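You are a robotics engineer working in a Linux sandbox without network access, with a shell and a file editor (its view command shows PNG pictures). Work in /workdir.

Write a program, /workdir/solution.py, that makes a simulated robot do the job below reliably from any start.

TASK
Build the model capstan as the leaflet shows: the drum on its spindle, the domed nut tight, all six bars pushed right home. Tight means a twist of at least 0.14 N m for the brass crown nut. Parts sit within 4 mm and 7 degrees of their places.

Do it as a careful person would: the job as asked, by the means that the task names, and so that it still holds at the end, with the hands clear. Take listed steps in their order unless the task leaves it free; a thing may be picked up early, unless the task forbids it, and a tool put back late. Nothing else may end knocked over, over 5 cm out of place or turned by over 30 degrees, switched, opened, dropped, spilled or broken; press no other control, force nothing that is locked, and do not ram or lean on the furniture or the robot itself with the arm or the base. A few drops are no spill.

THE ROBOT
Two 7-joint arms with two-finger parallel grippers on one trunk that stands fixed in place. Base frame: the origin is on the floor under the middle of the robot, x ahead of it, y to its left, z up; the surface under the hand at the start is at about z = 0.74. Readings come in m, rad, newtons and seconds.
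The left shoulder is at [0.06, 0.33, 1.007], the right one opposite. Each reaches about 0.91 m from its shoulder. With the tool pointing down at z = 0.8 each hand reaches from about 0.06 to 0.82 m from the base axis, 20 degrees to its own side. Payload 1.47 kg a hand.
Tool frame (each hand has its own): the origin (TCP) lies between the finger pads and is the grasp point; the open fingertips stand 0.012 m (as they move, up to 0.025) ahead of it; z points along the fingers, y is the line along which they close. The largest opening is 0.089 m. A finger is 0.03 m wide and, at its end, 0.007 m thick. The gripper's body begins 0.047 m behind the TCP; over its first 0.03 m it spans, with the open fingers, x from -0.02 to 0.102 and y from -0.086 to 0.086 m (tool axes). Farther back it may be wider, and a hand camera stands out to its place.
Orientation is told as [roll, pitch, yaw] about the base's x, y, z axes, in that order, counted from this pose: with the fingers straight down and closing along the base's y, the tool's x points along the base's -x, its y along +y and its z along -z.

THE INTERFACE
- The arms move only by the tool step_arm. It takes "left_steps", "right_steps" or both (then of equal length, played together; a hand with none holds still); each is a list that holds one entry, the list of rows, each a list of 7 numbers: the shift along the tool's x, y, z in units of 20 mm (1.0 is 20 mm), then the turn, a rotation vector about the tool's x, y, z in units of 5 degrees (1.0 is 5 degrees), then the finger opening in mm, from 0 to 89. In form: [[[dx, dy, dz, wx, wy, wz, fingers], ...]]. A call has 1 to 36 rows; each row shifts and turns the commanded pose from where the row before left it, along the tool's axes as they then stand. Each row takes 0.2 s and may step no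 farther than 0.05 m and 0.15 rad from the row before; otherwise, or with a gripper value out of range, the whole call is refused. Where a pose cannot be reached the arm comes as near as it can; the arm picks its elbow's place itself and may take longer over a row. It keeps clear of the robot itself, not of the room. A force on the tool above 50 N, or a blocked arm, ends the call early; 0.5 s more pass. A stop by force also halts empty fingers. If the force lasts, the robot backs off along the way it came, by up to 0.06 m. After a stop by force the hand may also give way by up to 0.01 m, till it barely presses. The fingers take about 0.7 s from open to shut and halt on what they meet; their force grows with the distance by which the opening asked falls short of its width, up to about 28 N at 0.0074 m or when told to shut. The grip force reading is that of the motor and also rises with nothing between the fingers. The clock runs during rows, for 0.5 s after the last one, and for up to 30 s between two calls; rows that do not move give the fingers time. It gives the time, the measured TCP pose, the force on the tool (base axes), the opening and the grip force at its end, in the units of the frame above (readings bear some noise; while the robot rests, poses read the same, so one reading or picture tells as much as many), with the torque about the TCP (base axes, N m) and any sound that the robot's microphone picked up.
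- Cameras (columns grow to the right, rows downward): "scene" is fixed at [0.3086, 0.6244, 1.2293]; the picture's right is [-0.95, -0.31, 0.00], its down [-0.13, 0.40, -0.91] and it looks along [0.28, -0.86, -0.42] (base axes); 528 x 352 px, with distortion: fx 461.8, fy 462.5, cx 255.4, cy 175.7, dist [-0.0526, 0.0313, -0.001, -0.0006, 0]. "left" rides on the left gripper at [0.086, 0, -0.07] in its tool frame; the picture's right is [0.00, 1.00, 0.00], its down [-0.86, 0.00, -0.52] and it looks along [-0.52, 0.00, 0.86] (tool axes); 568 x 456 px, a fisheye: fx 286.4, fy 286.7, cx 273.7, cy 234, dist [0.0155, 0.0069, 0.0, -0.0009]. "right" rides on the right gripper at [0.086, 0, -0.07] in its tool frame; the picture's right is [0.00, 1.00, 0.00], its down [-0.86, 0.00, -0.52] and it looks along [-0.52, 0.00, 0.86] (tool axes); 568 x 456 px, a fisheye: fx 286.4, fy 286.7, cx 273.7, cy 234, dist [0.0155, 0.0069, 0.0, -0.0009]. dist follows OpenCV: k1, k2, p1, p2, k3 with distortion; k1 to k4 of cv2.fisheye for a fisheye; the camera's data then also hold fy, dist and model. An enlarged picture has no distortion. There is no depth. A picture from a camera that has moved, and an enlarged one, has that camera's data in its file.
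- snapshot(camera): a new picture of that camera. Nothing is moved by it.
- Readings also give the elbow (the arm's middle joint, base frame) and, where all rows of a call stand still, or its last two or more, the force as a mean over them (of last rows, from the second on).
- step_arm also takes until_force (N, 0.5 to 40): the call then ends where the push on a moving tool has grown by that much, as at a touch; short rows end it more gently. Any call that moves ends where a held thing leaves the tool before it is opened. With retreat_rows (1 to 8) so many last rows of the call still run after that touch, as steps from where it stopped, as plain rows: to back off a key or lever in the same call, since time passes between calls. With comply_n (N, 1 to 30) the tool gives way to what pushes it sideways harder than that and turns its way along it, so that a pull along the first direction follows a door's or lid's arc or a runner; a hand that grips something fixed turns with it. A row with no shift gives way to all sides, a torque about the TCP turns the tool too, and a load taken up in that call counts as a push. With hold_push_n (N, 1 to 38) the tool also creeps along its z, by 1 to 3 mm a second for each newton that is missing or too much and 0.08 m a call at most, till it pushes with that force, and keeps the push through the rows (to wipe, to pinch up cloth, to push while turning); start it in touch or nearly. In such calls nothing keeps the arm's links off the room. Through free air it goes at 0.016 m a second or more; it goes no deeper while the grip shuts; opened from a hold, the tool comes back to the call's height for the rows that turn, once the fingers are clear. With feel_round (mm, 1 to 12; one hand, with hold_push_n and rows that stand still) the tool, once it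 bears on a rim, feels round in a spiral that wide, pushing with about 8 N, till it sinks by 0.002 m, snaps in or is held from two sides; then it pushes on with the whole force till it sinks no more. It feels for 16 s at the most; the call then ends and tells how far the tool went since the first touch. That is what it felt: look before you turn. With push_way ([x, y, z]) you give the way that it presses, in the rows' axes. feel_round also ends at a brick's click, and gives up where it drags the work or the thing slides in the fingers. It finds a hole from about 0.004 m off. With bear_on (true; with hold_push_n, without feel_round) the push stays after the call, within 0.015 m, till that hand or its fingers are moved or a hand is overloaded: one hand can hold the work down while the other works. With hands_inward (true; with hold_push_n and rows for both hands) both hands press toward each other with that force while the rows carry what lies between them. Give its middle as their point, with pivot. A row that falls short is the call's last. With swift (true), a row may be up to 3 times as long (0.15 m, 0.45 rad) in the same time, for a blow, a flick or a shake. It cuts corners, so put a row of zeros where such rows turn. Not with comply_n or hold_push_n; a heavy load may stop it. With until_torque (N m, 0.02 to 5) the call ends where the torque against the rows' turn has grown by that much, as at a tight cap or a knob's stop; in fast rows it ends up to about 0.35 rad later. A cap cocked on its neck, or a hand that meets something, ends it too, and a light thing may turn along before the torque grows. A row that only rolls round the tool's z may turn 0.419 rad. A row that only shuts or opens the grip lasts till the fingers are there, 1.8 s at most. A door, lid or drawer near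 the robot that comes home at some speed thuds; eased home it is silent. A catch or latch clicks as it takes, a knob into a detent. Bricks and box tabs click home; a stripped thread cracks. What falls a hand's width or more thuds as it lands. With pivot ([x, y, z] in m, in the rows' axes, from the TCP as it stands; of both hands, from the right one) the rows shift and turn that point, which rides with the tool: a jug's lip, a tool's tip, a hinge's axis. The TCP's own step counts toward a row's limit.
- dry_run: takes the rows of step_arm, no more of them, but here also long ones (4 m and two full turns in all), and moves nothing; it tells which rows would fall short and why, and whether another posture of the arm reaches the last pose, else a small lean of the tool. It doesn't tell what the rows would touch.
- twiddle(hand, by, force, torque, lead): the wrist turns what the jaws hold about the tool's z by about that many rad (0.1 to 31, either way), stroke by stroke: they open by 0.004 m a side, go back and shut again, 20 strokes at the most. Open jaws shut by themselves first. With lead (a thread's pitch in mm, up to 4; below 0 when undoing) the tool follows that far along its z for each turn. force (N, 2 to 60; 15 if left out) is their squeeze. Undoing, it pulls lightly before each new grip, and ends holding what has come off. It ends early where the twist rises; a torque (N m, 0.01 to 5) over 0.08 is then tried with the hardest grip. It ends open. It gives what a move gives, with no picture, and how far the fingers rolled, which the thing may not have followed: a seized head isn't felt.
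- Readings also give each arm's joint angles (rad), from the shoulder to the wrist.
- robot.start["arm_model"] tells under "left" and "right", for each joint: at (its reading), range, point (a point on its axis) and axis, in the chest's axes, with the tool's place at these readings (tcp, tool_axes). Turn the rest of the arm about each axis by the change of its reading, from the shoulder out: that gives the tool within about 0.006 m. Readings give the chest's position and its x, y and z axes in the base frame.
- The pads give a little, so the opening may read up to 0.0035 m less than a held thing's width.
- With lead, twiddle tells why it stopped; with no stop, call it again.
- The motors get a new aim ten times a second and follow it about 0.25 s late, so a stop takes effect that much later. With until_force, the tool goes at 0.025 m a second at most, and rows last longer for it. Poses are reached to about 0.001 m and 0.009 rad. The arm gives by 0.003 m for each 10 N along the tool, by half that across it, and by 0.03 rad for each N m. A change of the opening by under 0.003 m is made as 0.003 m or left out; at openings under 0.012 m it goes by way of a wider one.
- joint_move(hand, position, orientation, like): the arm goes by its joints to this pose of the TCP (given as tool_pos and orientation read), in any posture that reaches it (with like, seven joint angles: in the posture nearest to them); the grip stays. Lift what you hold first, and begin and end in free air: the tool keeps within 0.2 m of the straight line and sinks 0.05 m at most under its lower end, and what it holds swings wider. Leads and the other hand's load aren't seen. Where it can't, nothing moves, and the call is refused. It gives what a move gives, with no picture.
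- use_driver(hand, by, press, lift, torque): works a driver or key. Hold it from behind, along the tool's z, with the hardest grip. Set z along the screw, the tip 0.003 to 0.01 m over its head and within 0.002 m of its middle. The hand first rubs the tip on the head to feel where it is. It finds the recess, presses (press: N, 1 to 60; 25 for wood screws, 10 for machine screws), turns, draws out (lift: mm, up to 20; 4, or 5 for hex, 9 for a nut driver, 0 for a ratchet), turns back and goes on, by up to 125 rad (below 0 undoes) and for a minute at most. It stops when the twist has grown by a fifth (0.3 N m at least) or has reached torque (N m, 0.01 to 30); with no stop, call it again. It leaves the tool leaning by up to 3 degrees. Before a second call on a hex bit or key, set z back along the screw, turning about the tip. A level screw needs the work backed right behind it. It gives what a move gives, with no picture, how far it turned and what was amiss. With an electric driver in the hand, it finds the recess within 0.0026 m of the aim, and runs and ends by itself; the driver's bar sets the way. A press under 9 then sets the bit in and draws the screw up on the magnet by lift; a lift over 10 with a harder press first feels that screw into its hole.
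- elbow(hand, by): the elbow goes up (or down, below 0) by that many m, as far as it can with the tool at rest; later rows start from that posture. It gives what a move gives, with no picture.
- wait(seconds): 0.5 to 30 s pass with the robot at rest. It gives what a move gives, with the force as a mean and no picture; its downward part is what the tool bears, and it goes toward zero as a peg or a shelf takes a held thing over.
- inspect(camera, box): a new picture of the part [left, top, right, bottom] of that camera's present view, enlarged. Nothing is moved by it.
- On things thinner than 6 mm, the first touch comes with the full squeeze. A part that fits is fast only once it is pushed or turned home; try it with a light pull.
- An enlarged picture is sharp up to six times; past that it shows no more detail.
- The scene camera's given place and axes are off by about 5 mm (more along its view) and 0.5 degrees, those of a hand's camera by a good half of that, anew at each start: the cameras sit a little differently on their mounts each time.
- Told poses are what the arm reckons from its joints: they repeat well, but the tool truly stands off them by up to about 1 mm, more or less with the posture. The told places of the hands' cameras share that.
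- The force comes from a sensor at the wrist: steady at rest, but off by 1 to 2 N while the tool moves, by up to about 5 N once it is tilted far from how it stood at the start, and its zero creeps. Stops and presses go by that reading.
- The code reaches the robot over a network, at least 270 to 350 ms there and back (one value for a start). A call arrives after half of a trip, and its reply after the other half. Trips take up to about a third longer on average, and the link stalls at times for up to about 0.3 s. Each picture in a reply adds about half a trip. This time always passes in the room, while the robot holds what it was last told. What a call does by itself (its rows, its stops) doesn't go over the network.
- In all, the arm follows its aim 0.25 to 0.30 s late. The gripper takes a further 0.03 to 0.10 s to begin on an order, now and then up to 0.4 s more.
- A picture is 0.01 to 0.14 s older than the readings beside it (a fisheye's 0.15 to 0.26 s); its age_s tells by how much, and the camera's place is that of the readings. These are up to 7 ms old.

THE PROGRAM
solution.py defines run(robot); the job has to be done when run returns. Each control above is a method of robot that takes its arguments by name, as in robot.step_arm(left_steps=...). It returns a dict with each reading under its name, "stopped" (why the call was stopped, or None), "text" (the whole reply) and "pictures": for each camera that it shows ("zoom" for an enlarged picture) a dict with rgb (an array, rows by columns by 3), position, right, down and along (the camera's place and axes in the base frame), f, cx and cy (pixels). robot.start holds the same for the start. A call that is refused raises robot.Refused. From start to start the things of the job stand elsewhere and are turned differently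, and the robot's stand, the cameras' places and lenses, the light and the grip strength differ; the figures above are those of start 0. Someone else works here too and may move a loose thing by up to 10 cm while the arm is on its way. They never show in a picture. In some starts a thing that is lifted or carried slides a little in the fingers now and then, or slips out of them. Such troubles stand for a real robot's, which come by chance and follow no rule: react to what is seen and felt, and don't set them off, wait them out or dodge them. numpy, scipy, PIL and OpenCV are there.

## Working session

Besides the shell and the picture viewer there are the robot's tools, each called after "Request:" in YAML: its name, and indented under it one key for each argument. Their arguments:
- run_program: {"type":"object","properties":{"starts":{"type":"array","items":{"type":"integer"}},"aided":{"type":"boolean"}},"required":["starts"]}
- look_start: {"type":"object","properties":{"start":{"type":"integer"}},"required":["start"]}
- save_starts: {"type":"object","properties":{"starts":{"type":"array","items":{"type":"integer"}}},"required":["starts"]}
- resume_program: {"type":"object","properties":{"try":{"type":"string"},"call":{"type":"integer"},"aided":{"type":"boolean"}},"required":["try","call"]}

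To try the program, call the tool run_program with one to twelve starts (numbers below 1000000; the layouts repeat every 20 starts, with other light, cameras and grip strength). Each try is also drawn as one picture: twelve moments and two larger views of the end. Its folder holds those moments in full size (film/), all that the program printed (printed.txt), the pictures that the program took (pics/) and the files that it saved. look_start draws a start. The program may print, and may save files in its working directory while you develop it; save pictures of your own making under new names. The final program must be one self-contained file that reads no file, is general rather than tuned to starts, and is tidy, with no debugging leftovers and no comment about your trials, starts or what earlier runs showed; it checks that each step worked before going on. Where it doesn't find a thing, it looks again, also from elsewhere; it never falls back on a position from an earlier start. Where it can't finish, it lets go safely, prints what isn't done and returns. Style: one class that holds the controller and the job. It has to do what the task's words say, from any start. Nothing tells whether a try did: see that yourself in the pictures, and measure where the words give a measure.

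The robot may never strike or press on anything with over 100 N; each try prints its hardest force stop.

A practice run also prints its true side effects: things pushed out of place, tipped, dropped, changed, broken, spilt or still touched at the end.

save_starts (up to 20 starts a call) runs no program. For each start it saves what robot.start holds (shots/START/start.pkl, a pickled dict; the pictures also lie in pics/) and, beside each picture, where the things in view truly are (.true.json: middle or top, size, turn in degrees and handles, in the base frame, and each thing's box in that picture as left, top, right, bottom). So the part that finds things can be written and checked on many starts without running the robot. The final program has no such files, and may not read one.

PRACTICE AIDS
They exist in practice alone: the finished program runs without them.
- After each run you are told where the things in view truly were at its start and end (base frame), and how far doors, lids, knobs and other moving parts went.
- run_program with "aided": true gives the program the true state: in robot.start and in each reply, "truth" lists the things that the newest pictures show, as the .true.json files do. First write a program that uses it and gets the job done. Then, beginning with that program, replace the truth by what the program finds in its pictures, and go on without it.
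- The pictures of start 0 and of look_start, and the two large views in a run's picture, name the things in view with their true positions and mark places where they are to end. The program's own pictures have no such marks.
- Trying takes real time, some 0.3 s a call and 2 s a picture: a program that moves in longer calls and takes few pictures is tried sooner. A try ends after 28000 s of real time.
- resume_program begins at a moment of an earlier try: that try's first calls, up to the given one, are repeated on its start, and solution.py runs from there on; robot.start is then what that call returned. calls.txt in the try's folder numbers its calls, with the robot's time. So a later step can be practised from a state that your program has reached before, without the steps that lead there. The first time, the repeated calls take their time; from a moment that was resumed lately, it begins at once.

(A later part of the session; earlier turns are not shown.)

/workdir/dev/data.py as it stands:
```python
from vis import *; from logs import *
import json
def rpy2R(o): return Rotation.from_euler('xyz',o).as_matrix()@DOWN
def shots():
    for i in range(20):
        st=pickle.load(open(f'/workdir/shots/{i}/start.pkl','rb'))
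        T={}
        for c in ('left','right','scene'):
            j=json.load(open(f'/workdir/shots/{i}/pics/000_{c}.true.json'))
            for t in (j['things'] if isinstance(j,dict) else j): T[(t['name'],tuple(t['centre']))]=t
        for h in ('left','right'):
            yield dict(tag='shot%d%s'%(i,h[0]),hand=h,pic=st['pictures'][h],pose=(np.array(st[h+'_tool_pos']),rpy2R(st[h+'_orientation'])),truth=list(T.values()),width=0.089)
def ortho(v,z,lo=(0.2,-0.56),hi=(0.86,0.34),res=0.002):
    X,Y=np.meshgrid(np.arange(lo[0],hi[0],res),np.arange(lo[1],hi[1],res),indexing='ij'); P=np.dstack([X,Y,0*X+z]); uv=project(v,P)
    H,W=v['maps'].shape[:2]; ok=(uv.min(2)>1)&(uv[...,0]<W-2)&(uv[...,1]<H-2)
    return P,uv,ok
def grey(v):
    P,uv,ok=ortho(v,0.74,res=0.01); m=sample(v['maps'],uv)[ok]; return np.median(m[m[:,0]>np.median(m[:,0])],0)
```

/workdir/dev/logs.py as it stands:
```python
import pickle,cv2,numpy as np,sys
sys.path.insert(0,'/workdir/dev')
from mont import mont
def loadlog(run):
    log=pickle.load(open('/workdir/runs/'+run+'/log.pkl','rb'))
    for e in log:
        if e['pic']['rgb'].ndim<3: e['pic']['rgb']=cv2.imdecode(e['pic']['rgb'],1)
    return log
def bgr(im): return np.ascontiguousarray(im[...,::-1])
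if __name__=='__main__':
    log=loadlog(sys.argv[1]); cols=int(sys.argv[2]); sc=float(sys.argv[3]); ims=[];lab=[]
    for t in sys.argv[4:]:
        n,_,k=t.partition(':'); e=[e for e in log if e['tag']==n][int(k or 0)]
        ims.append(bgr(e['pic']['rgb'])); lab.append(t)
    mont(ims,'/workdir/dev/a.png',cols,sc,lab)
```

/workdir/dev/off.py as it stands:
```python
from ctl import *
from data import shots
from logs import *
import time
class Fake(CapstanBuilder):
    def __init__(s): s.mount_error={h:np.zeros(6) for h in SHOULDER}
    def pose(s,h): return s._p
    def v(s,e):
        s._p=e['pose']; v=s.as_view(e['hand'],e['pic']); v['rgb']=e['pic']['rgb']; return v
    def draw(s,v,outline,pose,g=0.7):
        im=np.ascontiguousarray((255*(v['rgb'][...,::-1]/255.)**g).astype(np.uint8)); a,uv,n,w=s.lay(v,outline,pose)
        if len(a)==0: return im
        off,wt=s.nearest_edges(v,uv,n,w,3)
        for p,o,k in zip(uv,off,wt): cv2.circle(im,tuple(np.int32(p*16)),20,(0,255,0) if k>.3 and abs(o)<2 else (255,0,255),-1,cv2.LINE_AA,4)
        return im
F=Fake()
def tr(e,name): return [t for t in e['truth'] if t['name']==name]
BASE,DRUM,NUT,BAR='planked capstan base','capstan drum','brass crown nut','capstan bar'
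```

```bash
cd /workdir; sed -n 740,1100p dev/ctl.py; cat dev/wrap.py dev/mk.sh dev/ed.py dev/ev.sh dev/probe.py
```

```text
        place, axes = self.leaned(RIGHT, bar[0], tool_axes(yaw + (bearing(bar[1][:, 0]) - yaw) % np.pi))
        return place - max(0.015, TABLE + 0.0275 - place[2]) * axes[:, 2], axes

    def straddle(self, hand, pose, opening):
        """Comes in along the open fingers from a little way off."""
        self.opening[hand] = opening
        self.settle(hand, compose(pose, (-0.03 * UP, LEVEL)))
        if self.touch(hand, pose, 6):
            raise RuntimeError("the fingers met something on their way in")

    def grip(self, hand, pose, opening, width):
        self.straddle(hand, pose, opening)
        if abs(self.fingers(hand, 0) - width) > 0.004:
            raise RuntimeError("the fingers did not shut on the part")

    def close_up(self, hand, outline, pose, spread, grasp, least):
        """Measures a thing from just over the place where it is to be gripped. Returns view and pose."""
        self.opening[hand] = 89 if hand == LEFT else 50
        self.travel(hand, compose(grasp(pose), (-(0.07 if hand == LEFT else 0.05) * UP, LEVEL)))
        view = self.zoom(hand, outline, pose, 0.025)
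        pose, share, _ = self.fit([view], outline, pose, spread)
        if share < least:
            raise RuntimeError("the part is no longer where it was seen")
        return view, pose

    def pick(self, hand, pose, grasp, opening, width):
        """Grips the thing at this pose and notes how it sits in the fingers."""
        self.grip(hand, grasp(pose), opening, width)
        place, axes = compose(invert(self.pose(hand)), pose)
        tilt = np.arctan2(-axes[0, 2], -axes[2, 2])
        self.in_hand[hand] = place * (1, 0, 1), turn([0, tilt, 0]) @ FINGERS_DOWN
        self.picked_at[hand] = self.held(hand)
        self.hanging[hand] = self.pose(hand)[0][2] - pose[0][2] - 0.02

    def let_go(self, hand):
        """Opens the fingers a little and draws them back."""
        self.in_hand.pop(hand, None)
        if self.opening[hand] == 0:
            self.fingers(hand, min(89, 1000 * self.now[hand + "_width"] + 16))
        if self.aim[hand][0][2] < CLEAR:
            place, axes = compose(self.aim[hand], (-0.03 * UP, LEVEL))
            self.go(hand, (place, axes), self.reachable(hand, (at(place, max(place[2], CLEAR)), axes)))
        self.opening[hand] = 89

    def put_back(self, hand):
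        """Sets what the hand holds down where it was picked up, and lets go."""
        if hand in self.in_hand:
            place, axes = self.picked_at[hand]
            self.travel(hand, self.holding_at(hand, (place + 0.03 * UP, axes)))
            self.touch(hand, self.holding_at(hand, (place - 0.005 * UP, axes)), 3)
        self.let_go(hand)

    def lower_on_spindle(self, hand, yaw, seat, slack):
        """Lowers the held drum or nut over the spindle, feeling for the way. Returns whether it went on."""
        def over(z):
            return self.holding_at(hand, (at(self.axis, z), turn(yaw * UP)))

        self.settle(hand, over(SPINDLE_TIP + 0.01))
        for _ in range(8):
            place, axes = self.aim[hand]
            self.touch(hand, (at(place, over(seat - 0.008)[0][2]), axes), 5, 0.003)
            if self.held(hand)[0][2] < seat + slack:
                return True
            if place[2] - self.aim[hand][0][2] < 0.0015:
                self.follow(hand, [self.aim[hand]] * 5, hold_push_n=6, feel_round=3, push_way=(axes.T @ -UP).tolist())
        place, axes = self.aim[hand]
        self.go(hand, (at(place, over(SPINDLE_TIP + 0.02)[0][2]), axes))
        return False

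    # ---------------------------------------------------------------- the job
    # Each step looks at the model, returns True if its part is built, and else does what comes next.

    def mount_drum(self):
        self.axis = self.find(LEFT, "base", self.find_base)[0]
        if self.drum_is_seated():
            self.park(LEFT)
            return True
        drum = self.calibrate(LEFT, self.drum_outline, self.find(LEFT, "drum", self.find_drum))
        drum = self.close_up(LEFT, self.drum_outline, drum, STANDING, self.drum_grasp, 0.45)[1]
        self.pick(LEFT, drum, self.drum_grasp, 89, 2 * DRUM_RADIUS)

        def yaw():
            return self.outward(LEFT, self.axis) + 0.55

        def station():
            return self.holding_at(LEFT, (at(self.axis, SPINDLE_TIP + 0.022), turn(yaw() * UP)))

        for _ in range(4):
            self.sight_base(LEFT, self.disc_outline, station)
            self.sight_held(LEFT, self.drum_outline, (0.005, 0.001, 0.005, 0.01, 0.1, 0), 0.4)
            if self.lower_on_spindle(LEFT, yaw(), SEAT, 0.015):
                self.let_go(LEFT)
                return False
        raise RuntimeError("the drum does not go onto the spindle")

    def drum_is_seated(self):
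        guess = self.axis, LEVEL
        view = self.zoom(LEFT, self.capstan_outline, guess)
        return self.fit([view], self.capstan_outline, guess, STANDING_ROUGHLY)[1] > 0.55

    def draw_near(self, nut_on):
        """Slides the base toward the right shoulder if the upright hand would not reach over it."""
        if span(self.axis - SHOULDER[RIGHT]) < REACH + 0.004:
            return False
        top, width = (NUT_TIGHT + 0.025, NUT_WIDTH) if nut_on else (SEAT + DRUM_HEIGHT - 0.004, 2 * DRUM_RADIUS)

        def grasp():
            pitch = (span(self.axis - SHOULDER[RIGHT]) - REACH) / 0.2 + 0.1
            return at(self.axis, top), tool_axes(self.outward(RIGHT, self.axis) + 0.45, -pitch)

        self.sight_base(RIGHT, self.capstan_outline, lambda: compose(grasp(), (-0.07 * UP, LEVEL)))
        place, axes = grasp()
        self.grip(RIGHT, (place, axes), 89, width)
        pull = (REACH - 0.002 - span(self.axis - SHOULDER[RIGHT])) * heading(self.outward(RIGHT, self.axis))
        self.go(RIGHT, (place + pull, axes), step=0.004)
        self.axis = self.axis + pull
        self.let_go(RIGHT)
        return True

    def side_station(self):
        """A pose from which the fingers, even when shut, hide little of the drum."""
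        yaw = self.outward(RIGHT, self.axis) + 1.4
        return at(self.axis - 0.035 * heading(yaw) + 0.075 * heading(yaw + np.pi / 2), CLEAR), tool_axes(yaw)

    def top_station(self):
        """A pose from which the drum's top shows between the open fingers."""
        return at(self.axis, CLEAR + 0.01), tool_axes(self.outward(RIGHT, self.axis) + 1.2)

    def nut_height(self):
        """The height of the nut's underside on the spindle, or None if it is not there."""
        self.sight_base(RIGHT, self.capstan_outline, self.top_station)
        guess = at(self.axis, NUT_TIGHT + 0.003), LEVEL
        view = self.zoom(RIGHT, self.nut_outline, guess, 0.008)
        pose, share, _ = self.fit([view], self.dome_outline, guess, (0.0002, 0.0002, 0.005, 0, 0, 0), 0.008)
        return pose[0][2] if share > 0.16 else None

    def mount_nut(self):
        if RIGHT not in self.calibrated:
            self.sight_base(RIGHT, self.capstan_outline, self.top_station)
            self.draw_near(False)
            self.axis = self.calibrate(RIGHT, self.capstan_outline, (self.axis, LEVEL))[0]
        height = self.nut_height()
        if height is not None and self.nut_stopped and height < NUT_TIGHT + 0.0015:
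            return True
        if self.draw_near(height is not None):
            return False
        if height is None:
            self.place_nut()
        else:
            self.turn_nut(height)
        return False

    def place_nut(self):
        self.nut_stopped = False
        nut = self.find(RIGHT, "crown nut", self.find_nut)
        nut = self.close_up(RIGHT, self.nut_outline, nut, STANDING, self.nut_grasp, 0.5)[1]
        self.pick(RIGHT, nut, self.nut_grasp, 45, NUT_WIDTH)

        def yaw():
            return self.outward(RIGHT, self.axis) + 1.2

        def station():
            return self.holding_at(RIGHT, (at(self.axis, SPINDLE_TIP + 0.02), turn(yaw() * UP)))

        for _ in range(4):
            self.sight_base(RIGHT, self.capstan_outline, station)
            self.sight_held(RIGHT, self.nut_outline, (0.001, 0.001, 0.002, 0, 0, 0), 0.15)
            if self.lower_on_spindle(RIGHT, yaw(), SPINDLE_TIP - 0.004, 0.002):
                self.let_go(RIGHT)
                return
        raise RuntimeError("the nut does not go onto the thread")

    def turn_nut(self, height):
        """Runs the nut down; one that has jammed high up on the thread is first backed off."""
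        pose = at(self.axis, height + 0.0265), tool_axes(self.outward(RIGHT, self.axis) + 1.2)
        self.opening[RIGHT] = 45
        self.travel(RIGHT, compose(pose, (-0.03 * UP, LEVEL)))
        self.grip(RIGHT, pose, 45, NUT_WIDTH)
        way = -0.3 if self.nut_stopped else 1.0
        reply = self.read(self.robot.twiddle(hand=RIGHT, by=20 * way, lead=float(np.sign(way)), torque=NUT_TWIST))
        self.nut_stopped = way > 0 and "torque" in (reply["stopped"] or "")
        self.aim[RIGHT] = self.pose(RIGHT)
        self.let_go(RIGHT)

    def bar_pose(self, angle, radius, droop=0.0):
        """A bar that points at the drum's axis along heading(angle), with its middle this far out."""
        place = at(self.axis - radius * heading(angle), SOCKET - droop * (radius - PIVOT))
        return place, turn(angle * UP) @ turn([0, -droop, 0])

    def mount_bars(self):
        bars = self.survey_bars()
        taken = [angle for angle, _, _ in bars]
        if len(bars) == 6 and abs(wrap(taken[0] - self.planks, SIXTH)) < 0.1:
            return self.finish_bars(bars)
        if self.draw_near(True):
            return False
        first = self.outward(RIGHT, self.axis) + LEAST_SWING
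        aligned = first + (self.planks - first) % SIXTH
        in_the_way = [angle for angle in taken if 0.1 < wrap(angle - first) < SIXTH + 0.12]
        if len(bars) == 6:
            self.turn_drum(self.grip_mounted_bar(aligned + wrap(taken[0] - aligned, SIXTH)), aligned)
        elif in_the_way:
            self.turn_drum(self.grip_mounted_bar(in_the_way[0]), first)
        else:
            self.turn_drum(self.insert_bar(taken), aligned if len(bars) == 5 else first)
        self.let_go(RIGHT)
        return False

    def finish_bars(self, bars):
        """Turning the drum shakes the bars in their sockets: sees to one that has crept out or aside."""
        crept = [angle for angle, out, _ in bars if out > (LOOSE if among(angle, self.pushed) else CREPT)]
        askew = [angle for angle, _, aside in bars if abs(aside) > ASKEW and not among(angle, self.straightened)]
        if crept:
            self.pushed.append(crept[0])
            self.straightened = []
            self.grip_mounted_bar(crept[0])
        elif askew:
            self.straightened.append(askew[0])
            self.straddle(RIGHT, self.hover_over_bar(askew[0], 0.082), 30)
            for opening in (21, 17, 1000 * BAR_WIDTH + 2.3, 30):
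                self.fingers(RIGHT, opening)
        else:
            return True
        self.let_go(RIGHT)
        return False

    def hover_over_bar(self, angle, radius):
        """Goes to just over a mounted bar, in line with its socket, and returns the pose that grips it there.

        Over the far bars the hand leans so that the wrist stays above the drum, within reach.
        """
        near = abs(wrap(angle - self.outward(RIGHT, self.axis))) < np.pi / 2
        axes = tool_axes(angle + np.pi) if near else tool_axes(angle, radius / WRIST)
        place = self.bar_pose(angle, radius, DROOP)[0]
        self.opening[RIGHT] = 30
        self.travel(RIGHT, (place - 0.045 * axes[:, 2], axes))
        return place - 0.015 * axes[:, 2], axes

    def grip_mounted_bar(self, angle):
        """Grips a bar that is in the drum and pushes it home."""
        self.grip(RIGHT, self.hover_over_bar(angle, BAR_HOME), 30, BAR_WIDTH)
        self.push_home(angle)
        return angle

    def insert_bar(self, taken):
        """Fetches a bar and pushes it home in a free socket. Returns the angle at which it went in."""
        bar = self.find(RIGHT, "next bar", self.find_bar)
        view, bar = self.close_up(RIGHT, self.bar_outline, bar, LYING, self.bar_grasp, 0.6)
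        if not self.has_ends(view, bar):
            raise RuntimeError("what looked like a bar is too long")
        self.pick(RIGHT, bar, self.bar_grasp, 26, BAR_WIDTH)
        for lift in (0.0015, 0.0024, 0.0006, 0.0015, -0.0003, 0.0033):
            view = self.sight_base(RIGHT, self.capstan_outline, self.side_station)
            angle, plain = self.socket_angle(view, self.axis)
            last = self.outward(RIGHT, self.axis) + LEAST_SWING + SIXTH + 0.12
            angle = last - (last - angle) % SIXTH
            if plain < 0.3 or among(angle, taken):
                raise RuntimeError("no free socket faces the hand")

            def along(radius):
                place, axes = self.bar_pose(angle, radius)
                return self.holding_at(RIGHT, (place + lift * UP, axes))

            self.travel(RIGHT, along(0.122))
            self.sight_held(RIGHT, self.bar_outline, (0.005, 0.0005, 0.004, 0, 0.1, 0.005), 0.4)
            self.settle(RIGHT, along(0.092))
            self.touch(RIGHT, along(BAR_HOME - 0.004), 3.5, 0.002)
            if span(self.held(RIGHT)[0] - self.axis) < BAR_HOME + 0.003:
                self.axis = at(self.held(RIGHT)[0] + BAR_HOME * heading(angle), SEAT)
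                del self.in_hand[RIGHT]
                return angle
            self.go(RIGHT, along(0.1), step=0.004)
        raise RuntimeError("the bar does not go into the socket")

    def push_home(self, angle):
        place, axes = self.aim[RIGHT]
        if not self.touch(RIGHT, (place + 0.02 * heading(angle), axes), 3.5, 0.001):
            raise RuntimeError("the bar met no stop in its socket")

    def turn_drum(self, angle, goal):
        """Turns the drum by the gripped bar, a little past the goal and back to take out the play."""
        sweep = wrap(goal - angle)
        place, axes = self.aim[RIGHT]
        arm = place - self.axis - 0.0007 * heading(angle)
        past = sweep + 0.04 * np.sign(sweep)
        steps = [*(past * (1 - np.cos(np.linspace(0, np.pi, 33))) / 2), (past + sweep) / 2, sweep, sweep]
        self.follow(RIGHT, [(self.axis + turn(step * UP) @ arm, turn(step * UP) @ axes) for step in steps])
        self.pushed, self.straightened = [], []
        self.push_home(angle + sweep)

    def attempt(self, hand, name, step, rounds):
        """Repeats a step till it finds its part built, setting down what it holds after each mishap."""
        for _ in range(rounds):
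            try:
                if step():
                    return True
            except (RuntimeError, self.robot.Refused) as problem:
                print(f"{name}: {problem}")
                self.recover(hand)
        return False

    def recover(self, hand):
        for action in (self.put_back, self.let_go):
            try:
                self.aim[hand] = self.pose(hand)
                action(hand)
                self.unwind(hand)
                return
            except (RuntimeError, self.robot.Refused) as problem:
                print(f"letting go: {problem}")

    def build(self):
        steps = [(RIGHT, "right arm ready", lambda: self.take_posture(RIGHT), 2),
                 (LEFT, "left arm ready", lambda: self.take_posture(LEFT), 2),
                 (LEFT, "drum on the spindle", self.mount_drum, 8),
                 (RIGHT, "nut tight", self.mount_nut, 14),
                 (RIGHT, "six bars home", self.mount_bars, 32)]
        while steps and self.attempt(*steps[0]):
            steps.pop(0)
        for hand in SHOULDER:
            self.attempt(hand, "hand clear", lambda: self.park(hand) or True, 2)
        print("not done: " + ", ".join(step[1] for step in steps) if steps else "the capstan is built")


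def run(robot):
    CapstanBuilder(robot).build()


# ------------------------------------------------------------------ development logging
import pickle, sys, time, traceback
NAMES = {'capstan_outline': ('planked capstan base', SEAT), 'disc_outline': ('planked capstan base', SEAT),
         'drum_outline': ('capstan drum', -0.038), 'nut_outline': ('brass crown nut', -0.008),
         'dome_outline': ('brass crown nut', -0.008), 'top_outline': ('capstan drum', SEAT), 'bar_outline': ('capstan bar', 0), 'bar_end_outline': ('capstan bar', 0)}
LIMIT = 4
class Logged(CapstanBuilder):
    def __init__(s, robot):
        s.log = []; s.events = []; s.T = None; s.depth = 0
        for h in SHOULDER:
            if h not in robot.start.get('pictures', {}): robot.start.setdefault('pictures', {})[h] = robot.snapshot(camera=h)['pictures'][h]
        super().__init__(robot)
    def ev(s, *a):
        s.events.append('%6.1f ' % s.now['clock'] + ' '.join(str(x) for x in a))
    def read(s, r):
        super().read(r)
        if 'truth' in r and r.get('pictures'): s.T = r['truth']
        odd = [l for l in r['text'].split('\n') if not l.startswith(('clock', 'left_', 'right_', 'chest')) and 'joints allow' not in l and not r.get('pictures')]
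        if odd:
            h = 'right' if 'right' in r['text'].split('clock')[0] or 'left' not in ' '.join(odd) else 'left'
            s.ev('>', sys._getframe(2).f_code.co_name, ' / '.join(l.replace('the force on the tool changed by as much as was asked; the commanded pose now', '')[:110].split('  l')[0] for l in odd), s.now[h + '_tool_pos'], s.now[h + '_force'])
        return r
    def as_view(s, hand, pic):
        v = super().as_view(hand, pic); p = dict(pic); p['rgb'] = cv2.imencode('.jpg', pic['rgb'], [1, 97, cv2.IMWRITE_JPEG_SAMPLING_FACTOR, cv2.IMWRITE_JPEG_SAMPLING_FACTOR_444])[1]
        v['n'] = len(s.log)
        s.log.append(dict(tag=sys._getframe(2).f_code.co_name + ('W' if 'dist' in pic else ''), hand=hand, pic=p, pose=s.pose(hand), width=s.now[hand + '_width'],
                          joints=s.now[hand + '_joint angles'], elbow=s.now[hand + '_elbow'], truth=s.T, clock=s.now['clock'], error=s.mount_error[hand].copy(), fits=[]))
        return v
    def fit(s, views, outline, pose, spread, *a):
        p, q, e = super().fit(views, outline, pose, spread, *a); name = outline.__name__; who = sys._getframe(1).f_code.co_name; err = ''
        if s.T and name in NAMES:
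            ts = [t for t in s.T if t['name'] == NAMES[name][0]]; z = NAMES[name][1]
            if ts:
                t = min(ts, key=lambda t: np.linalg.norm(t['centre'] - p[0])); c = np.array(t['centre']); c = at(c, z) if z > 0 else c + z * UP
                err = 'err %s tilt %s/%.1f' % ((views[0]['tool'][1].T @ (p[0] - c) * 1000).round(1), t['tilt'], np.degrees(np.arccos(min(1, abs(p[1][2, 2])))))
        s.log[views[-1]['n']]['fits'].append((name, pose, p, q, spread))
        if who != 'find_bar' and (who != 'survey_bars' or 0.3 < q < 0.9):
            s.ev('#%d' % views[-1]['n'], who, name[:-8], 'q%.2f' % q, p[0].round(4), err, (e * 1000).round(1) if len(a) > 1 else '')
        return p, q, e
    def shine(s, view, nut):
        x = super().shine(view, nut)
        if view['fisheye'] is None: s.ev('shine %.2f' % x)
        return x
    def socket_angle(s, view, axis):
        a, q = super().socket_angle(view, axis); t = [t for t in s.T or [] if t['name'] == 'capstan drum']
        s.ev('socket q%.2f' % q, 'err %.1f' % np.degrees(wrap(a - np.radians(t[0]['yaw']), SIXTH)) if t else ''); return a, q
    def survey_bars(s):
        b = super().survey_bars(); o = s.outward(RIGHT, s.axis)
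        s.ev('BARS', ' '.join('%d:%.1f/%.1f' % (round(np.degrees(wrap(a - o))), r * 1000, l * 1000) for a, r, l in b), 'J', s.now['right_joint angles'][2], 'planks %.0f' % np.degrees(s.planks), ('derr %.1f perr %.1f' % (np.degrees(wrap(b[0][0] - np.radians(s.tr('capstan drum')['yaw']), SIXTH)), np.degrees(wrap(s.planks - np.radians(s.tr('planked capstan base')['yaw']), np.pi)))) if b and s.T else ''); return b
    def unwind(s, hand):
        j = s.now[hand + '_joint angles']; r = super().unwind(hand)
        if r: s.ev('UNWOUND', hand, j)
        return r
    def tr(s, n): return [t for t in s.T if t['name'] == n][0]
    def push_home(s, a):
        p = s.pose(RIGHT)[0]; super().push_home(a); s.ev('pushed %.1f' % (np.linalg.norm(s.pose(RIGHT)[0] - p) * 1000))
    def sight_held(s, hand, *a):
        old = s.in_hand[hand]; super().sight_held(hand, *a); new = s.in_hand[hand]
        s.ev('held', (new[0] * 1000).round(1), 'slid', ((new[0] - old[0]) * 1000).round(1), np.degrees(turn_between(old[1], new[1])).round(1))
    def recover(s, hand):
        s.ev('PROBLEM', sys.exc_info()[1], [f.name for f in traceback.extract_tb(sys.exc_info()[2])][1:], s.now[hand + '_tool_pos'], s.now[hand + '_orientation'], s.now[hand + '_joint angles'], s.now['text'][:300].split('clock')[0]); super().recover(hand)
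        s.depth += 1
        if s.depth >= LIMIT: raise KeyboardInterrupt
def run(robot):
    j = Logged(robot)
    try: j.build()
    except KeyboardInterrupt: print('dev limit')
    finally:
        pickle.dump(j.log, open('log.pkl', 'wb')); open('events.txt', 'w').write('\n'.join(j.events) + '\n')
#!/bin/bash
cd /workdir; cat dev/ctl.py dev/wrap.py $1 > solution.py; python -m pyflakes dev/ctl.py 2>/dev/null; python -c "import solution"
s=open('/workdir/dev/ctl.py').read()
def rep(a,b):
    global s
    assert s.count(a)==1,(s.count(a),a)
    s=s.replace(a,b)
def cut(a,b,new):
    global s
    i=s.index(a); j=s.index(b,i); s=s[:i]+new+s[j:]
def save(): open('/workdir/dev/ctl.py','w').write(s)
#!/bin/bash
# compact event view
grep -v "find_nut nut q0.[0-4]" /workdir/runs/$1/events.txt | sed -E 's/stopped in row ([0-9]+) \((left|right) hand\):[ a-z]*/r\1 /; s/ tilt 0\/0.0//; s/ +/ /g; s/\[ /[/g' | cut -c1-${2:-150}

def run(robot):
    j = Logged(robot); s = j
    def rep(tag):
        print(tag, s.now['right_tool_pos'], s.now['right_joint angles'], s.now['right_elbow'])
    s.mount_error[RIGHT] = np.array([1.148e-3, -1e-3, 4.57e-4, 4.67e-4, 2.55e-4, 2.6e-5]); s.calibrated.add(RIGHT)
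    s.axis = np.array([0.5482, -0.0289, SEAT])
    def meas(tag):
        yaw = s.outward(RIGHT, s.axis) + 1.65
        s.travel(RIGHT, (at(s.axis + 0.06 * heading(yaw), 0.96), tool_axes(yaw, 0.3)))
        v = s.zoom(RIGHT, s.top_outline, (s.axis, LEVEL)); p, q, _ = s.fit([v], s.top_outline, (s.axis, LEVEL), STANDING_ROUGHLY)
        print(tag, p[0].round(4), q); rep('  ')
    for like in ([-2.8, -0.1, 2.8, 1.8, 0, 1.3, 1.5], [2.0, -0.1, -2.0, 1.8, 0, 1.3, 1.5], [-1.5, -0.1, 1.5, 1.8, 0, 1.3, 1.5], [0, 0, 0, 1.8, 0, 1.3, 1.5]):
        s.travel(RIGHT, (at(LOOKOUTS[RIGHT][0], HIGH), tool_axes(1.57))); rep('lookout')
        POSTURE[RIGHT] = like; s.take_posture(RIGHT); rep('posture'); meas('survey')
```

```bash
cd /workdir; cp dev/ctl.py solution.py; cp dev/ctl.py dev/ctl_025.py; cat dev/s4.py; cat dev/fin.py; cat dev/s2.py
```

```text
from off import *
import glob,sys,ctl
from multiprocessing import Pool
def variant(v,ax,guesses,xmax,prior):
    def outline(eye):
        b=F.bar_outline(eye); return b[:,b[0,:,0]<xmax]
    out=[]
    for g in guesses:
        (p,A),q,_=F.fit([v],outline,g,(0.005,0.003,0,0,0,prior),0.008); out.append((p,A,q))
    return out
def root_angle(v,ax,fits):
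    # offsets of the bars close to the drum, in the magnified picture
    res=[]
    for p,A,q in fits:
        offs=np.arange(-0.002,0.00201,0.00005); xs=np.linspace(0.022,0.035,14)
        def grad(y):
            P=lambda d: p+np.stack(np.broadcast_arrays(xs[:,None],(y+offs+d)[None,:],0.005),-1)@A.T
            a,b=[F.sample(v['maps'],F.project(v,P(d))).mean(0) for d in (-0.0003,0.0003)]
            return np.linalg.norm((a-b)*(0.5,1,1),axis=1)
        sc=np.sqrt(grad(-0.005)*grad(0.005)); o=offs[np.argmax(sc)]
        near=p+A@(0.0285,o,0); far=p+A@(-0.038,0,0); d=(near-far)/np.linalg.norm(near-far)
        res.append(bearing(ax-(near+d*(0.046-0.0285))))
    return np.array(res)
def job(f):
    L=loadlog(f.split('/')[-2]); R=[]
    for i,e in enumerate(L):
        fs=[x for x in e['fits'] if x[0]=='bar_end_outline']
        if len(fs)!=6 or min(x[3] for x in fs)<0.48: continue
        top=[x for x in L[i-1]['fits'] if x[0]=='top_outline'][-1]
        if top[3]<0.8 or len(R)>=4: continue
        ax=top[2][0]; d=tr(e,DRUM)[0]; F.mount_error[RIGHT]=e['error']; v=F.v(e); v0=F.v(L[i-1]); t=np.radians(d['yaw'])
        my=np.mean([wrap(np.radians(b['yaw'])-t,SIXTH) for b in tr(e,BAR)]); row=[my]
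        for xmax,prior in ((-0.02,0.03),(-0.02,0.2),(0.0,0.2),(0.03,0.2)):
            o=variant(v,ax,[x[1] for x in fs],xmax,prior)
            drum=np.angle(sum(q**4*np.exp(6j*bearing(ax-p-0.046*A[:,0])) for p,A,q in o))/6
            row.append(wrap(drum-t,SIXTH))
            if (xmax,prior)==(-0.02,0.03): o0=o
        for vv in (v0,v):
            r=wrap(root_angle(vv,ax,o0)-t,SIXTH); row+=[np.median(r),np.mean(r)]
        R.append(row)
    return R
if __name__=='__main__':
    fs=sorted(sum([glob.glob('/workdir/runs/%s_*/log.pkl'%r) for r in sys.argv[1:]],[]))
    R=np.degrees(np.array(sum(Pool(6).map(job,fs),[])))
    print(len(R),'mean yaw sd',R[:,0].std(),R[:,0].mean())
    for k in range(1,R.shape[1]):
        c=np.polyfit(R[:,0],R[:,k],1); print(k,'rms %.2f max %.1f slope %.2f off %.2f'%(np.sqrt((R[:,k]**2).mean()),abs(R[:,k]).max(),*c))
from off import *
import glob,sys
for f in sorted(sum([glob.glob('/workdir/runs/%s_*/log.pkl'%r) for r in sys.argv[1:]],[])):
    e=pickle.load(open(f,'rb'))[-1]
    if not e['truth']: continue
    d=tr(e,DRUM)[0]; R=[]
    for b in tr(e,BAR):
        v=np.array(b['centre'])-d['centre']; a=wrap(bearing(v)-np.radians(d['yaw']),SIXTH)
        R.append((round(span(v)*1000-66,1),round(span(v)*a*1000,1),round(np.degrees(wrap(np.radians(b['yaw']-d['yaw']),SIXTH)))))
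    R=np.array(R); print(f.split('/')[-2],'rad',R[:,0],'lat',R[:,1],'yaw',R[:,2].astype(int),'worst %.1f'%np.sqrt(R[:,0]**2+R[:,1]**2+2.3**2).max())
from off import *
import glob
F.sight_base=lambda *a:None
R=[]
for f in sorted(glob.glob('/workdir/runs/01[89]_*/log.pkl')):
    log=loadlog(f.split('/')[-2])
    for i,e in enumerate(log):
        if e['tag']=='survey_bars':
            F.mount_error['right']=e['error']; F.axis=at(log[i-1]['fits'][0][2][0],SEAT); v=F.v(e); F.zoom=lambda *a:v
            b=F.survey_bars(); n=sum(t['centre'][2]>0.82 for t in tr(e,BAR))
            R.append((n,len(b),np.degrees(wrap(b[0][0]-np.radians(tr(e,DRUM)[0]['yaw']),SIXTH)) if b else 0,np.degrees(wrap(F.planks-np.radians(tr(e,BASE)[0]['yaw']),np.pi))))
    print(f.split('/')[-2],[round(float(m)*1000,1) for a,m in b],np.round(R[-1][2:],1))
R=np.array(R); print('miscount',(R[:,0]!=R[:,1]).sum(),len(R))
for n in range(7): k=R[:,0]==n; print(n,R[k,2:].mean(0).round(2),R[k,2:].std(0).round(2),np.abs(R[k,2:]).max(0).round(1))
```

Request:
run_program:
  starts: [201,208,215]

```text
start 201: the program ran to its end; ended at 807 s after 312 calls; force stops 0; side effects: none; picture: runs/026_start201/film.png
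truly, at the start (base frame, m): planked capstan base middle [0.679, -0.045, 0.798], turned -93.0 degrees; capstan drum middle [0.663, 0.158, 0.778], turned 46.0 degrees; capstan bar middle [0.493, -0.256, 0.757], turned -87.0 degrees; capstan bar middle [0.535, -0.255, 0.757], turned -92.0 degrees; capstan bar middle [0.577, -0.255, 0.757], turned -88.0 degrees; capstan bar middle [0.619, -0.254, 0.757], turned -86.0 degrees; capstan bar middle [0.661, -0.253, 0.757], turned -91.0 degrees; capstan bar middle [0.703, -0.253, 0.757], turned -89.0 degrees; brass crown nut middle [0.487, -0.093, 0.748], turned 43.0 degrees; bar rest middle [0.598, -0.254, 0.746], turned -89.0 degrees; orange funnel middle [0.558, 0.31, 0.761], turned -90.0 degrees; brass thumb nut middle [0.623, 0.31, 0.748], turned 90.0 degrees; brass thumb nut middle [0.685, 0.31, 0.748], turned 90.0 degrees; towing winch middle [0.491, 0.385, 0.753], turned -96.0 degrees; safety goggles middle [0.2, -0.65, 0.987], turned -180.0 degrees; ballast bar middle [0.553, 0.385, 0.748], turned -93.0 degrees
truly, at the end (base frame, m): planked capstan base middle [0.677, -0.046, 0.798], turned -93.0 degrees; capstan drum middle [0.677, -0.046, 0.807], turned 85.0 degrees; capstan bar middle [0.682, 0.02, 0.83], turned 86.0 degrees; capstan bar middle [0.737, -0.016, 0.83], turned 27.0 degrees; capstan bar middle [0.732, -0.083, 0.83], turned -33.0 degrees; capstan bar middle [0.621, -0.009, 0.83], turned 147.0 degrees; capstan bar middle [0.617, -0.075, 0.83], turned -154.0 degrees; capstan bar middle [0.671, -0.112, 0.83], turned -95.0 degrees; brass crown nut middle [0.677, -0.046, 0.854], turned 40.0 degrees; bar rest middle [0.598, -0.254, 0.746], turned -89.0 degrees; towing winch middle [0.491, 0.385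, 0.753], turned -96.0 degrees; orange funnel middle [0.558, 0.31, 0.761], turned -90.0 degrees; ballast bar middle [0.553, 0.385, 0.748], turned -93.0 degrees; ballast bar middle [0.603, 0.385, 0.748], turned -87.0 degrees; green tugboat deck middle [0.461, 0.612, 0.754], turned -90.0 degrees; brass thumb nut middle [0.623, 0.31, 0.748], turned 90.0 degrees
the capstan is built

start 208: the program ran to its end; ended at 841 s after 332 calls; force stops 0; side effects: none; picture: runs/026_start208/film.png
truly, at the start (base frame, m): planked capstan base middle [0.601, -0.019, 0.798], turned -78.0 degrees; capstan drum middle [0.618, 0.153, 0.778], turned -61.0 degrees; capstan bar middle [0.5, -0.245, 0.757], turned -83.0 degrees; capstan bar middle [0.542, -0.242, 0.757], turned -88.0 degrees; capstan bar middle [0.584, -0.238, 0.757], turned -84.0 degrees; capstan bar middle [0.626, -0.235, 0.757], turned -82.0 degrees; capstan bar middle [0.668, -0.232, 0.757], turned -87.0 degrees; capstan bar middle [0.71, -0.228, 0.757], turned -85.0 degrees; brass crown nut middle [0.423, -0.132, 0.748], turned -28.0 degrees; bar rest middle [0.605, -0.237, 0.746], turned -85.0 degrees; safety goggles middle [0.15, -0.65, 0.987], turned -180.0 degrees
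truly, at the end (base frame, m): planked capstan base middle [0.602, -0.018, 0.798], turned -78.0 degrees; capstan drum middle [0.602, -0.018, 0.807], turned -20.0 degrees; capstan bar middle [0.665, -0.039, 0.83], turned -18.0 degrees; capstan bar middle [0.651, 0.027, 0.83], turned 43.0 degrees; capstan bar middle [0.588, 0.047, 0.83], turned 102.0 degrees; capstan bar middle [0.539, 0.004, 0.83], turned 161.0 degrees; capstan bar middle [0.552, -0.062, 0.83], turned -138.0 degrees; capstan bar middle [0.614, -0.083, 0.83], turned -79.0 degrees; brass crown nut middle [0.602, -0.018, 0.854], turned -27.0 degrees; towing winch middle [0.441, 0.385, 0.753], turned -96.0 degrees; bar rest middle [0.605, -0.237, 0.746], turned -85.0 degrees; orange funnel middle [0.508, 0.31, 0.761], turned -90.0 degrees; ballast bar middle [0.553, 0.385, 0.748], turned -87.0 degrees; brass thumb nut middle [0.573, 0.31, 0.748], turned 90.0 degrees; green tugboat deck middle [0.411, 0.612, 0.754], turned -90.0 degrees; blue rudder servo middle [0.608, 0.385, 0.754], turned -80.0 degrees
the capstan is built

start 215: the program ran to its end; ended at 1130 s after 457 calls; force stops 0; side effects: none; picture: runs/026_start215/film.png
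truly, at the start (base frame, m): planked capstan base middle [0.535, -0.033, 0.798], turned 124.0 degrees; capstan drum middle [0.485, 0.159, 0.778], turned -85.0 degrees; capstan bar middle [0.451, -0.276, 0.757], turned -76.0 degrees; capstan bar middle [0.492, -0.267, 0.757], turned -81.0 degrees; capstan bar middle [0.533, -0.258, 0.757], turned -77.0 degrees; capstan bar middle [0.574, -0.249, 0.757], turned -75.0 degrees; capstan bar middle [0.615, -0.24, 0.757], turned -80.0 degrees; capstan bar middle [0.656, -0.232, 0.757], turned -78.0 degrees; brass crown nut middle [0.349, -0.048, 0.748], turned -160.0 degrees; bar rest middle [0.554, -0.254, 0.746], turned -78.0 degrees; safety goggles middle [0.15, -0.65, 0.987], turned -180.0 degrees; orange funnel middle [0.508, 0.31, 0.761], turned -90.0 degrees
truly, at the end (base frame, m): planked capstan base middle [0.534, -0.032, 0.798], turned 124.0 degrees; capstan drum middle [0.534, -0.032, 0.807], turned -55.0 degrees; capstan bar middle [0.573, -0.087, 0.83], turned -55.0 degrees; capstan bar middle [0.601, -0.025, 0.83], turned 6.0 degrees; capstan bar middle [0.561, 0.029, 0.83], turned 67.0 degrees; capstan bar middle [0.468, -0.039, 0.83], turned -174.0 degrees; capstan bar middle [0.505, -0.092, 0.83], turned -117.0 degrees; capstan bar middle [0.496, 0.022, 0.83], turned 125.0 degrees; brass crown nut middle [0.534, -0.032, 0.854], turned -172.0 degrees; bar rest middle [0.554, -0.254, 0.746], turned -78.0 degrees; towing winch middle [0.441, 0.385, 0.753], turned -96.0 degrees; orange funnel middle [0.508, 0.31, 0.761], turned -90.0 degrees; ballast bar middle [0.553, 0.385, 0.748], turned -87.0 degrees; brass thumb nut middle [0.573, 0.31, 0.748], turned 90.0 degrees; green tugboat deck middle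 [0.411, 0.612, 0.754], turned -90.0 degrees; blue rudder servo middle [0.608, 0.385, 0.754], turned -80.0 degrees
six bars home: the bar does not go into the socket
six bars home: it found no way there; nothing moved
the capstan is built
```

View /workdir/runs/026_start215/film.png

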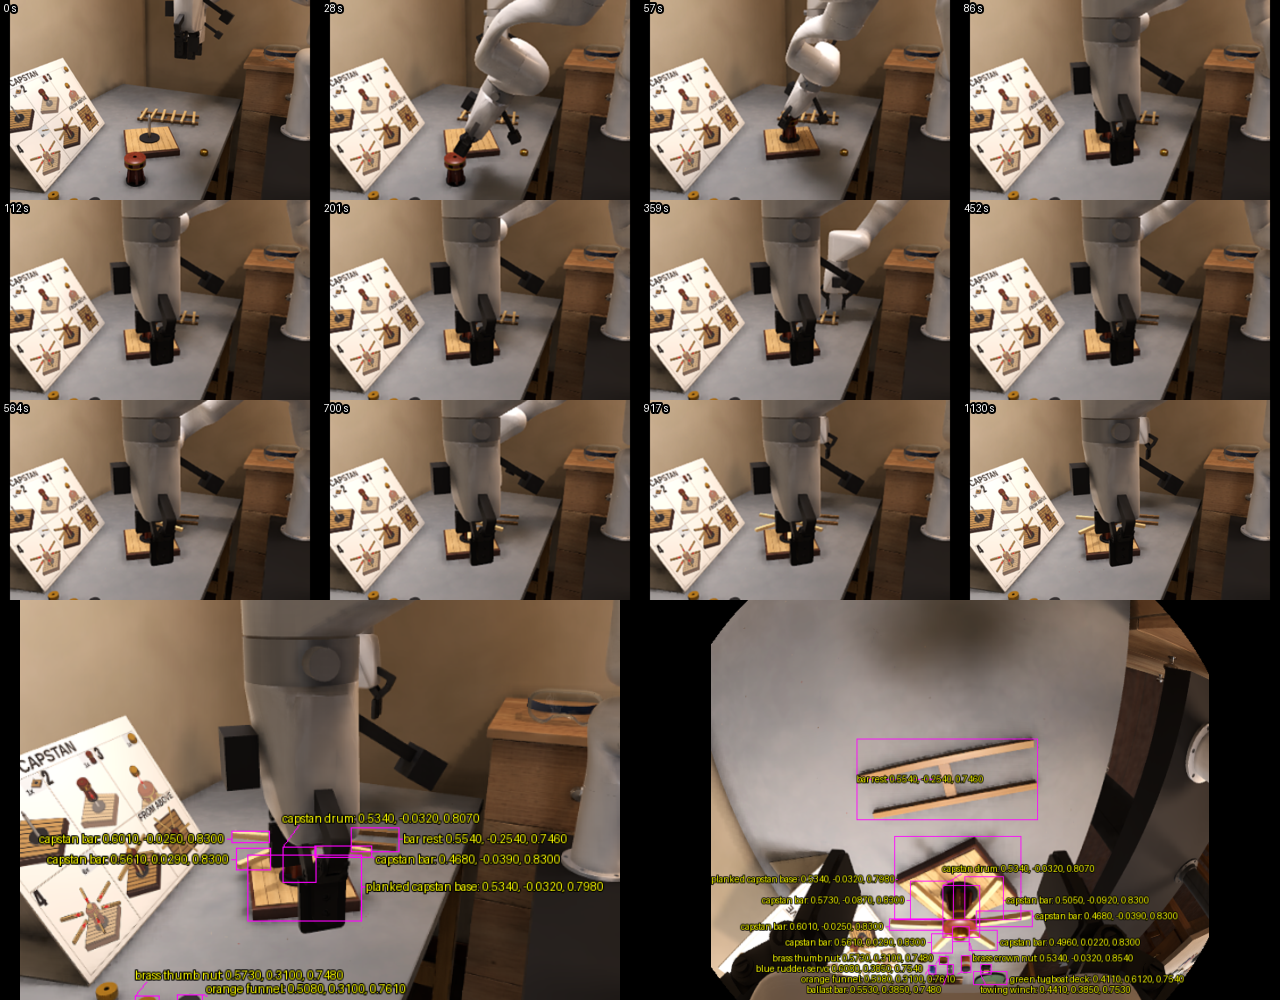

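```bash
cd /workdir; dev/ev.sh 025_start138 170 | grep -n -E "BARS|pushed|calibrate|PROBLEM|UNW|insert_bar r|> insert" | tail -40; grep -n -E "^ *[0-9]+" runs/025_start138/calls.txt | awk '{print}' | grep -E "76[0-9]\.[0-9]|77[0-9]\.[0-9]" | head; head -3 runs/025_start138/calls.txt; cat dev/off.py
```

```text
5: 17.9 #9 calibrate drum q0.72 [0.4975 0.2078 0.74 ] err [-0.8 0.5 0. ] [0.3 1.8 -1.1 -0.6 0.9 -0. ]
17: 85.4 #19 calibrate capstan q0.86 [0.5496 -0.0054 0.769 ] err [0.5 0.2 -0. ] [-2.3 -0.9 0.1 0.1 -0.1 0. ]
42: 351.0 BARS J -0.03 planks 131 
50: 398.2 pushed 1.0
52: 407.8 BARS 20:0.4/-0.0 J -0.188 planks 131 derr 2.2 perr 0.2
60: 452.7 pushed 1.3
62: 461.8 BARS 19:0.5/-0.3 -41:0.2/-2.9 J -0.316 planks 131 derr -0.8 perr 0.2
70: 514.2 pushed 0.1
72: 523.1 BARS 20:0.5/0.5 -100:0.5/-1.6 -40:0.1/0.4 J -0.475 planks 131 derr 0.8 perr 0.2
80: 575.7 pushed 0.2
82: 584.4 BARS 22:0.8/1.6 -158:1.1/-2.2 -98:0.4/-2.2 -38:0.3/-0.2 J -0.714 planks 131 derr -0.0 perr 0.2
90: 635.9 pushed 0.9
92: 645.4 BARS 24:2.9/3.8 144:1.0/-3.0 -156:1.0/-2.6 -96:0.4/-0.6 -36:0.3/1.4 J -0.908 planks 131 derr 0.6 perr 0.2
94: 680.2 PROBLEM it found no way there; nothing moved ['mount_bars', 'insert_bar', 'sight_base', 'unwind', 'unwind', 'take_posture', 'call', '_answer'] [0.5496, -0.3208, 0.
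96: 698.8 UNWOUND right [2.417, -0.719, -2.105, 1.593, -0.649, 1.215, 2.363]
98: 703.7 BARS 24:2.8/3.8 144:0.9/-3.0 -156:1.0/-2.7 -96:0.5/-0.5 -36:0.1/1.5 J 0.354 planks 131 derr 0.6 perr 0.2
106: 757.2 pushed 1.1
108: 765.5 BARS -22:2.7/1.4 38:0.8/0.8 98:1.0/-3.2 158:1.1/-3.3 -142:0.9/-3.1 -82:0.2/-3.2 J 0.176 planks 131 derr -0.3 perr 0.2
110: 782.4 pushed 0.9
112: 791.3 BARS -21:2.2/0.9 39:0.8/1.7 99:1.1/-2.2 159:1.1/-2.1 -141:1.0/-2.0 -81:0.5/-2.4 J 0.133 planks 131 derr 0.1 perr 0.2
114: 823.3 BARS -21:2.3/1.1 39:0.7/1.4 99:0.9/-2.0 159:0.9/-2.1 -141:0.9/-2.0 -81:0.4/-2.4 J 0.04 planks 131 derr 0.2 perr 0.2
116: 846.4 BARS -21:2.1/1.3 39:0.6/1.6 99:0.9/-0.1 159:1.0/-1.9 -141:0.9/-1.7 -81:0.3/-2.2 J 0.038 planks 131 derr 0.3 perr 0.2
118: 873.4 BARS -21:2.1/0.7 39:0.8/1.1 99:1.1/-0.4 159:1.1/-1.3 -141:0.9/-2.0 -81:0.2/-2.6 J 0.019 planks 131 derr -0.1 perr 0.2
120: 905.1 BARS -22:2.1/0.9 38:0.7/1.2 98:1.1/-0.4 158:1.1/-1.4 -142:1.0/-0.4 -82:0.3/-2.5 J 0.002 planks 131 derr 0.9 perr 0.2
122: 928.5 BARS -22:2.2/0.3 38:0.8/0.6 98:1.0/-0.9 158:1.0/-2.0 -142:1.0/-1.1 -82:0.5/-2.0 J 0.01 planks 131 derr 0.3 perr 0.2
288:288 761.0 s step_arm
289:289 765.5 s step_arm
290:290 765.8 s inspect
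291:291 766.4 s inspect
292:292 771.6 s step_arm
293:293 772.9 s step_arm
294:294 774.1 s step_arm
295:295 775.4 s step_arm
296:296 776.6 s step_arm
297:297 779.0 s step_arm
1 2.4 s joint_move
2 3.8 s joint_move
3 4.1 s snapshot
from ctl import *
from data import shots
from logs import *
import time
class Fake(CapstanBuilder):
    def __init__(s): s.mount_error={h:np.zeros(6) for h in SHOULDER}
    def pose(s,h): return s._p
    def v(s,e):
        s._p=e['pose']; v=s.as_view(e['hand'],e['pic']); v['rgb']=e['pic']['rgb']; return v
    def draw(s,v,outline,pose,g=0.7):
        im=np.ascontiguousarray((255*(v['rgb'][...,::-1]/255.)**g).astype(np.uint8)); a,uv,n,w=s.lay(v,outline,pose)
        if len(a)==0: return im
        off,wt=s.nearest_edges(v,uv,n,w,3)
        for p,o,k in zip(uv,off,wt): cv2.circle(im,tuple(np.int32(p*16)),20,(0,255,0) if k>.3 and abs(o)<2 else (255,0,255),-1,cv2.LINE_AA,4)
        return im
F=Fake()
def tr(e,name): return [t for t in e['truth'] if t['name']==name]
BASE,DRUM,NUT,BAR='planked capstan base','capstan drum','brass crown nut','capstan bar'
```

```bash
cd /workdir; ls runs/026_start215 runs/026_start215/pics | head -150 | tr '\n' ' '; cat runs/026_start215/printed.txt; grep -v step_arm runs/026_start215/calls.txt | tr '\n' ';'
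```

```text
runs/026_start215: calls.txt film film.png pics printed.txt solution.py  runs/026_start215/pics: 000_left.json 000_left.png 000_right.json 000_right.png 000_scene.json 000_scene.png 004_left.json 004_left.png 005_zoom.json 005_zoom.png 006_zoom.json 006_zoom.png 007_left.json 007_left.png 008_zoom.json 008_zoom.png 011_zoom.json 011_zoom.png 013_zoom.json 013_zoom.png 016_zoom.json 016_zoom.png 019_zoom.json 019_zoom.png 030_zoom.json 030_zoom.png 031_zoom.json 031_zoom.png 040_left.json 040_left.png 041_zoom.json 041_zoom.png 043_zoom.json 043_zoom.png 047_zoom.json 047_zoom.png 050_zoom.json 050_zoom.png 052_zoom.json 052_zoom.png 055_zoom.json 055_zoom.png 057_zoom.json 057_zoom.png 058_zoom.json 058_zoom.png 060_right.json 060_right.png 061_zoom.json 061_zoom.png 064_zoom.json 064_zoom.png 074_zoom.json 074_zoom.png 075_zoom.json 075_zoom.png 086_zoom.json 086_zoom.png 087_zoom.json 087_zoom.png 101_zoom.json 101_zoom.png 102_zoom.json 102_zoom.png 116_zoom.json 116_zoom.png 117_zoom.json 117_zoom.png 131_zoom.json 131_zoom.png 132_zoom.json 132_zoom.png 134_zoom.json 134_zoom.png 135_zoom.json 135_zoom.png 136_right.json 136_right.png 139_zoom.json 139_zoom.png 147_zoom.json 147_zoom.png 150_zoom.json 150_zoom.png 162_zoom.json 162_zoom.png 163_zoom.json 163_zoom.png 164_right.json 164_right.png 166_right.json 166_right.png 168_right.json 168_right.png 171_right.json 171_right.png 173_zoom.json 173_zoom.png 181_zoom.json 181_zoom.png 184_zoom.json 184_zoom.png 196_zoom.json 196_zoom.png 197_zoom.json 197_zoom.png 198_right.json 198_right.png 200_right.json 200_right.png 202_right.json 202_right.png 204_right.json 204_right.png 207_zoom.json 207_zoom.png 214_zoom.json 214_zoom.png 216_zoom.json 216_zoom.png 225_zoom.json 225_zoom.png 227_zoom.json 227_zoom.png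 235_zoom.json 235_zoom.png 237_zoom.json 237_zoom.png 246_zoom.json 246_zoom.png 248_zoom.json 248_zoom.png 256_zoom.json 256_zoom.png 259_zoom.json 259_zoom.png 267_zoom.json 267_zoom.png 269_zoom.json 269_zoom.png 282_zoom.json six bars home: the bar does not go into the socket
six bars home: it found no way there; nothing moved
the capstan is built
1 5.9 s joint_move;2 7.2 s joint_move;3 7.5 s snapshot;4 8.2 s inspect;5 8.8 s inspect;6 9.4 s snapshot;7 10.0 s inspect;9 13.3 s inspect;11 17.4 s inspect;13 21.4 s inspect;15 28.0 s inspect;23 44.5 s inspect;24 45.1 s inspect;31 61.9 s snapshot;32 62.5 s inspect;33 63.1 s inspect;36 74.1 s inspect;38 77.8 s inspect;40 81.8 s inspect;42 85.9 s inspect;44 90.5 s inspect;45 91.1 s inspect;46 91.6 s snapshot;47 92.2 s inspect;49 96.9 s inspect;57 112.8 s inspect;58 113.3 s inspect;67 127.2 s inspect;68 127.8 s inspect;76 200.6 s twiddle;80 208.2 s inspect;81 208.8 s inspect;89 281.7 s twiddle;93 289.6 s inspect;94 290.1 s inspect;102 335.6 s twiddle;106 347.8 s inspect;107 348.4 s inspect;109 352.0 s inspect;110 352.5 s inspect;111 353.2 s snapshot;113 359.8 s inspect;121 375.2 s inspect;123 379.3 s inspect;134 408.0 s inspect;135 408.6 s inspect;136 409.2 s snapshot;138 415.7 s snapshot;140 421.0 s snapshot;142 426.3 s snapshot;144 433.0 s inspect;152 448.2 s inspect;154 452.4 s inspect;165 481.5 s inspect;166 482.1 s inspect;167 482.7 s snapshot;169 489.1 s snapshot;171 494.5 s snapshot;173 500.0 s snapshot;175 507.2 s inspect;182 522.5 s inspect;184 526.5 s inspect;192 540.2 s inspect;194 544.4 s inspect;202 558.1 s inspect;204 562.2 s inspect;212 575.6 s inspect;214 579.7 s inspect;222 593.4 s inspect;224 597.6 s inspect;232 611.2 s inspect;234 615.5 s inspect;246 643.9 s inspect;247 644.5 s inspect;248 645.1 s snapshot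;250 651.6 s snapshot;252 656.6 s inspect;260 672.4 s inspect;262 676.5 s inspect;273 705.5 s inspect;274 706.1 s inspect;275 706.7 s snapshot;277 713.3 s snapshot;279 718.5 s snapshot;281 723.9 s snapshot;283 731.1 s inspect;291 747.6 s inspect;293 751.7 s inspect;304 781.1 s inspect;305 781.6 s inspect;306 782.2 s snapshot;308 788.8 s snapshot;310 793.8 s inspect;324 833.7 s joint_move;326 838.9 s inspect;327 839.5 s inspect;328 840.1 s snapshot;330 846.6 s snapshot;332 851.9 s snapshot;334 857.3 s snapshot;336 864.1 s inspect;344 880.2 s inspect;346 884.3 s inspect;354 909.8 s inspect;355 910.4 s inspect;356 911.0 s snapshot;358 917.5 s snapshot;360 922.8 s snapshot;362 928.1 s snapshot;364 935.1 s inspect;372 951.5 s inspect;374 955.6 s inspect;385 984.5 s inspect;386 985.1 s inspect;399 1015.6 s inspect;400 1016.2 s inspect;413 1042.2 s inspect;414 1042.7 s inspect;427 1067.3 s inspect;428 1067.8 s inspect;441 1093.6 s inspect;442 1094.2 s inspect;453 1122.5 s inspect;454 1123.1 s inspect;
```

```bash
cd /workdir; dev/mk.sh
```

```text
(no output)
```

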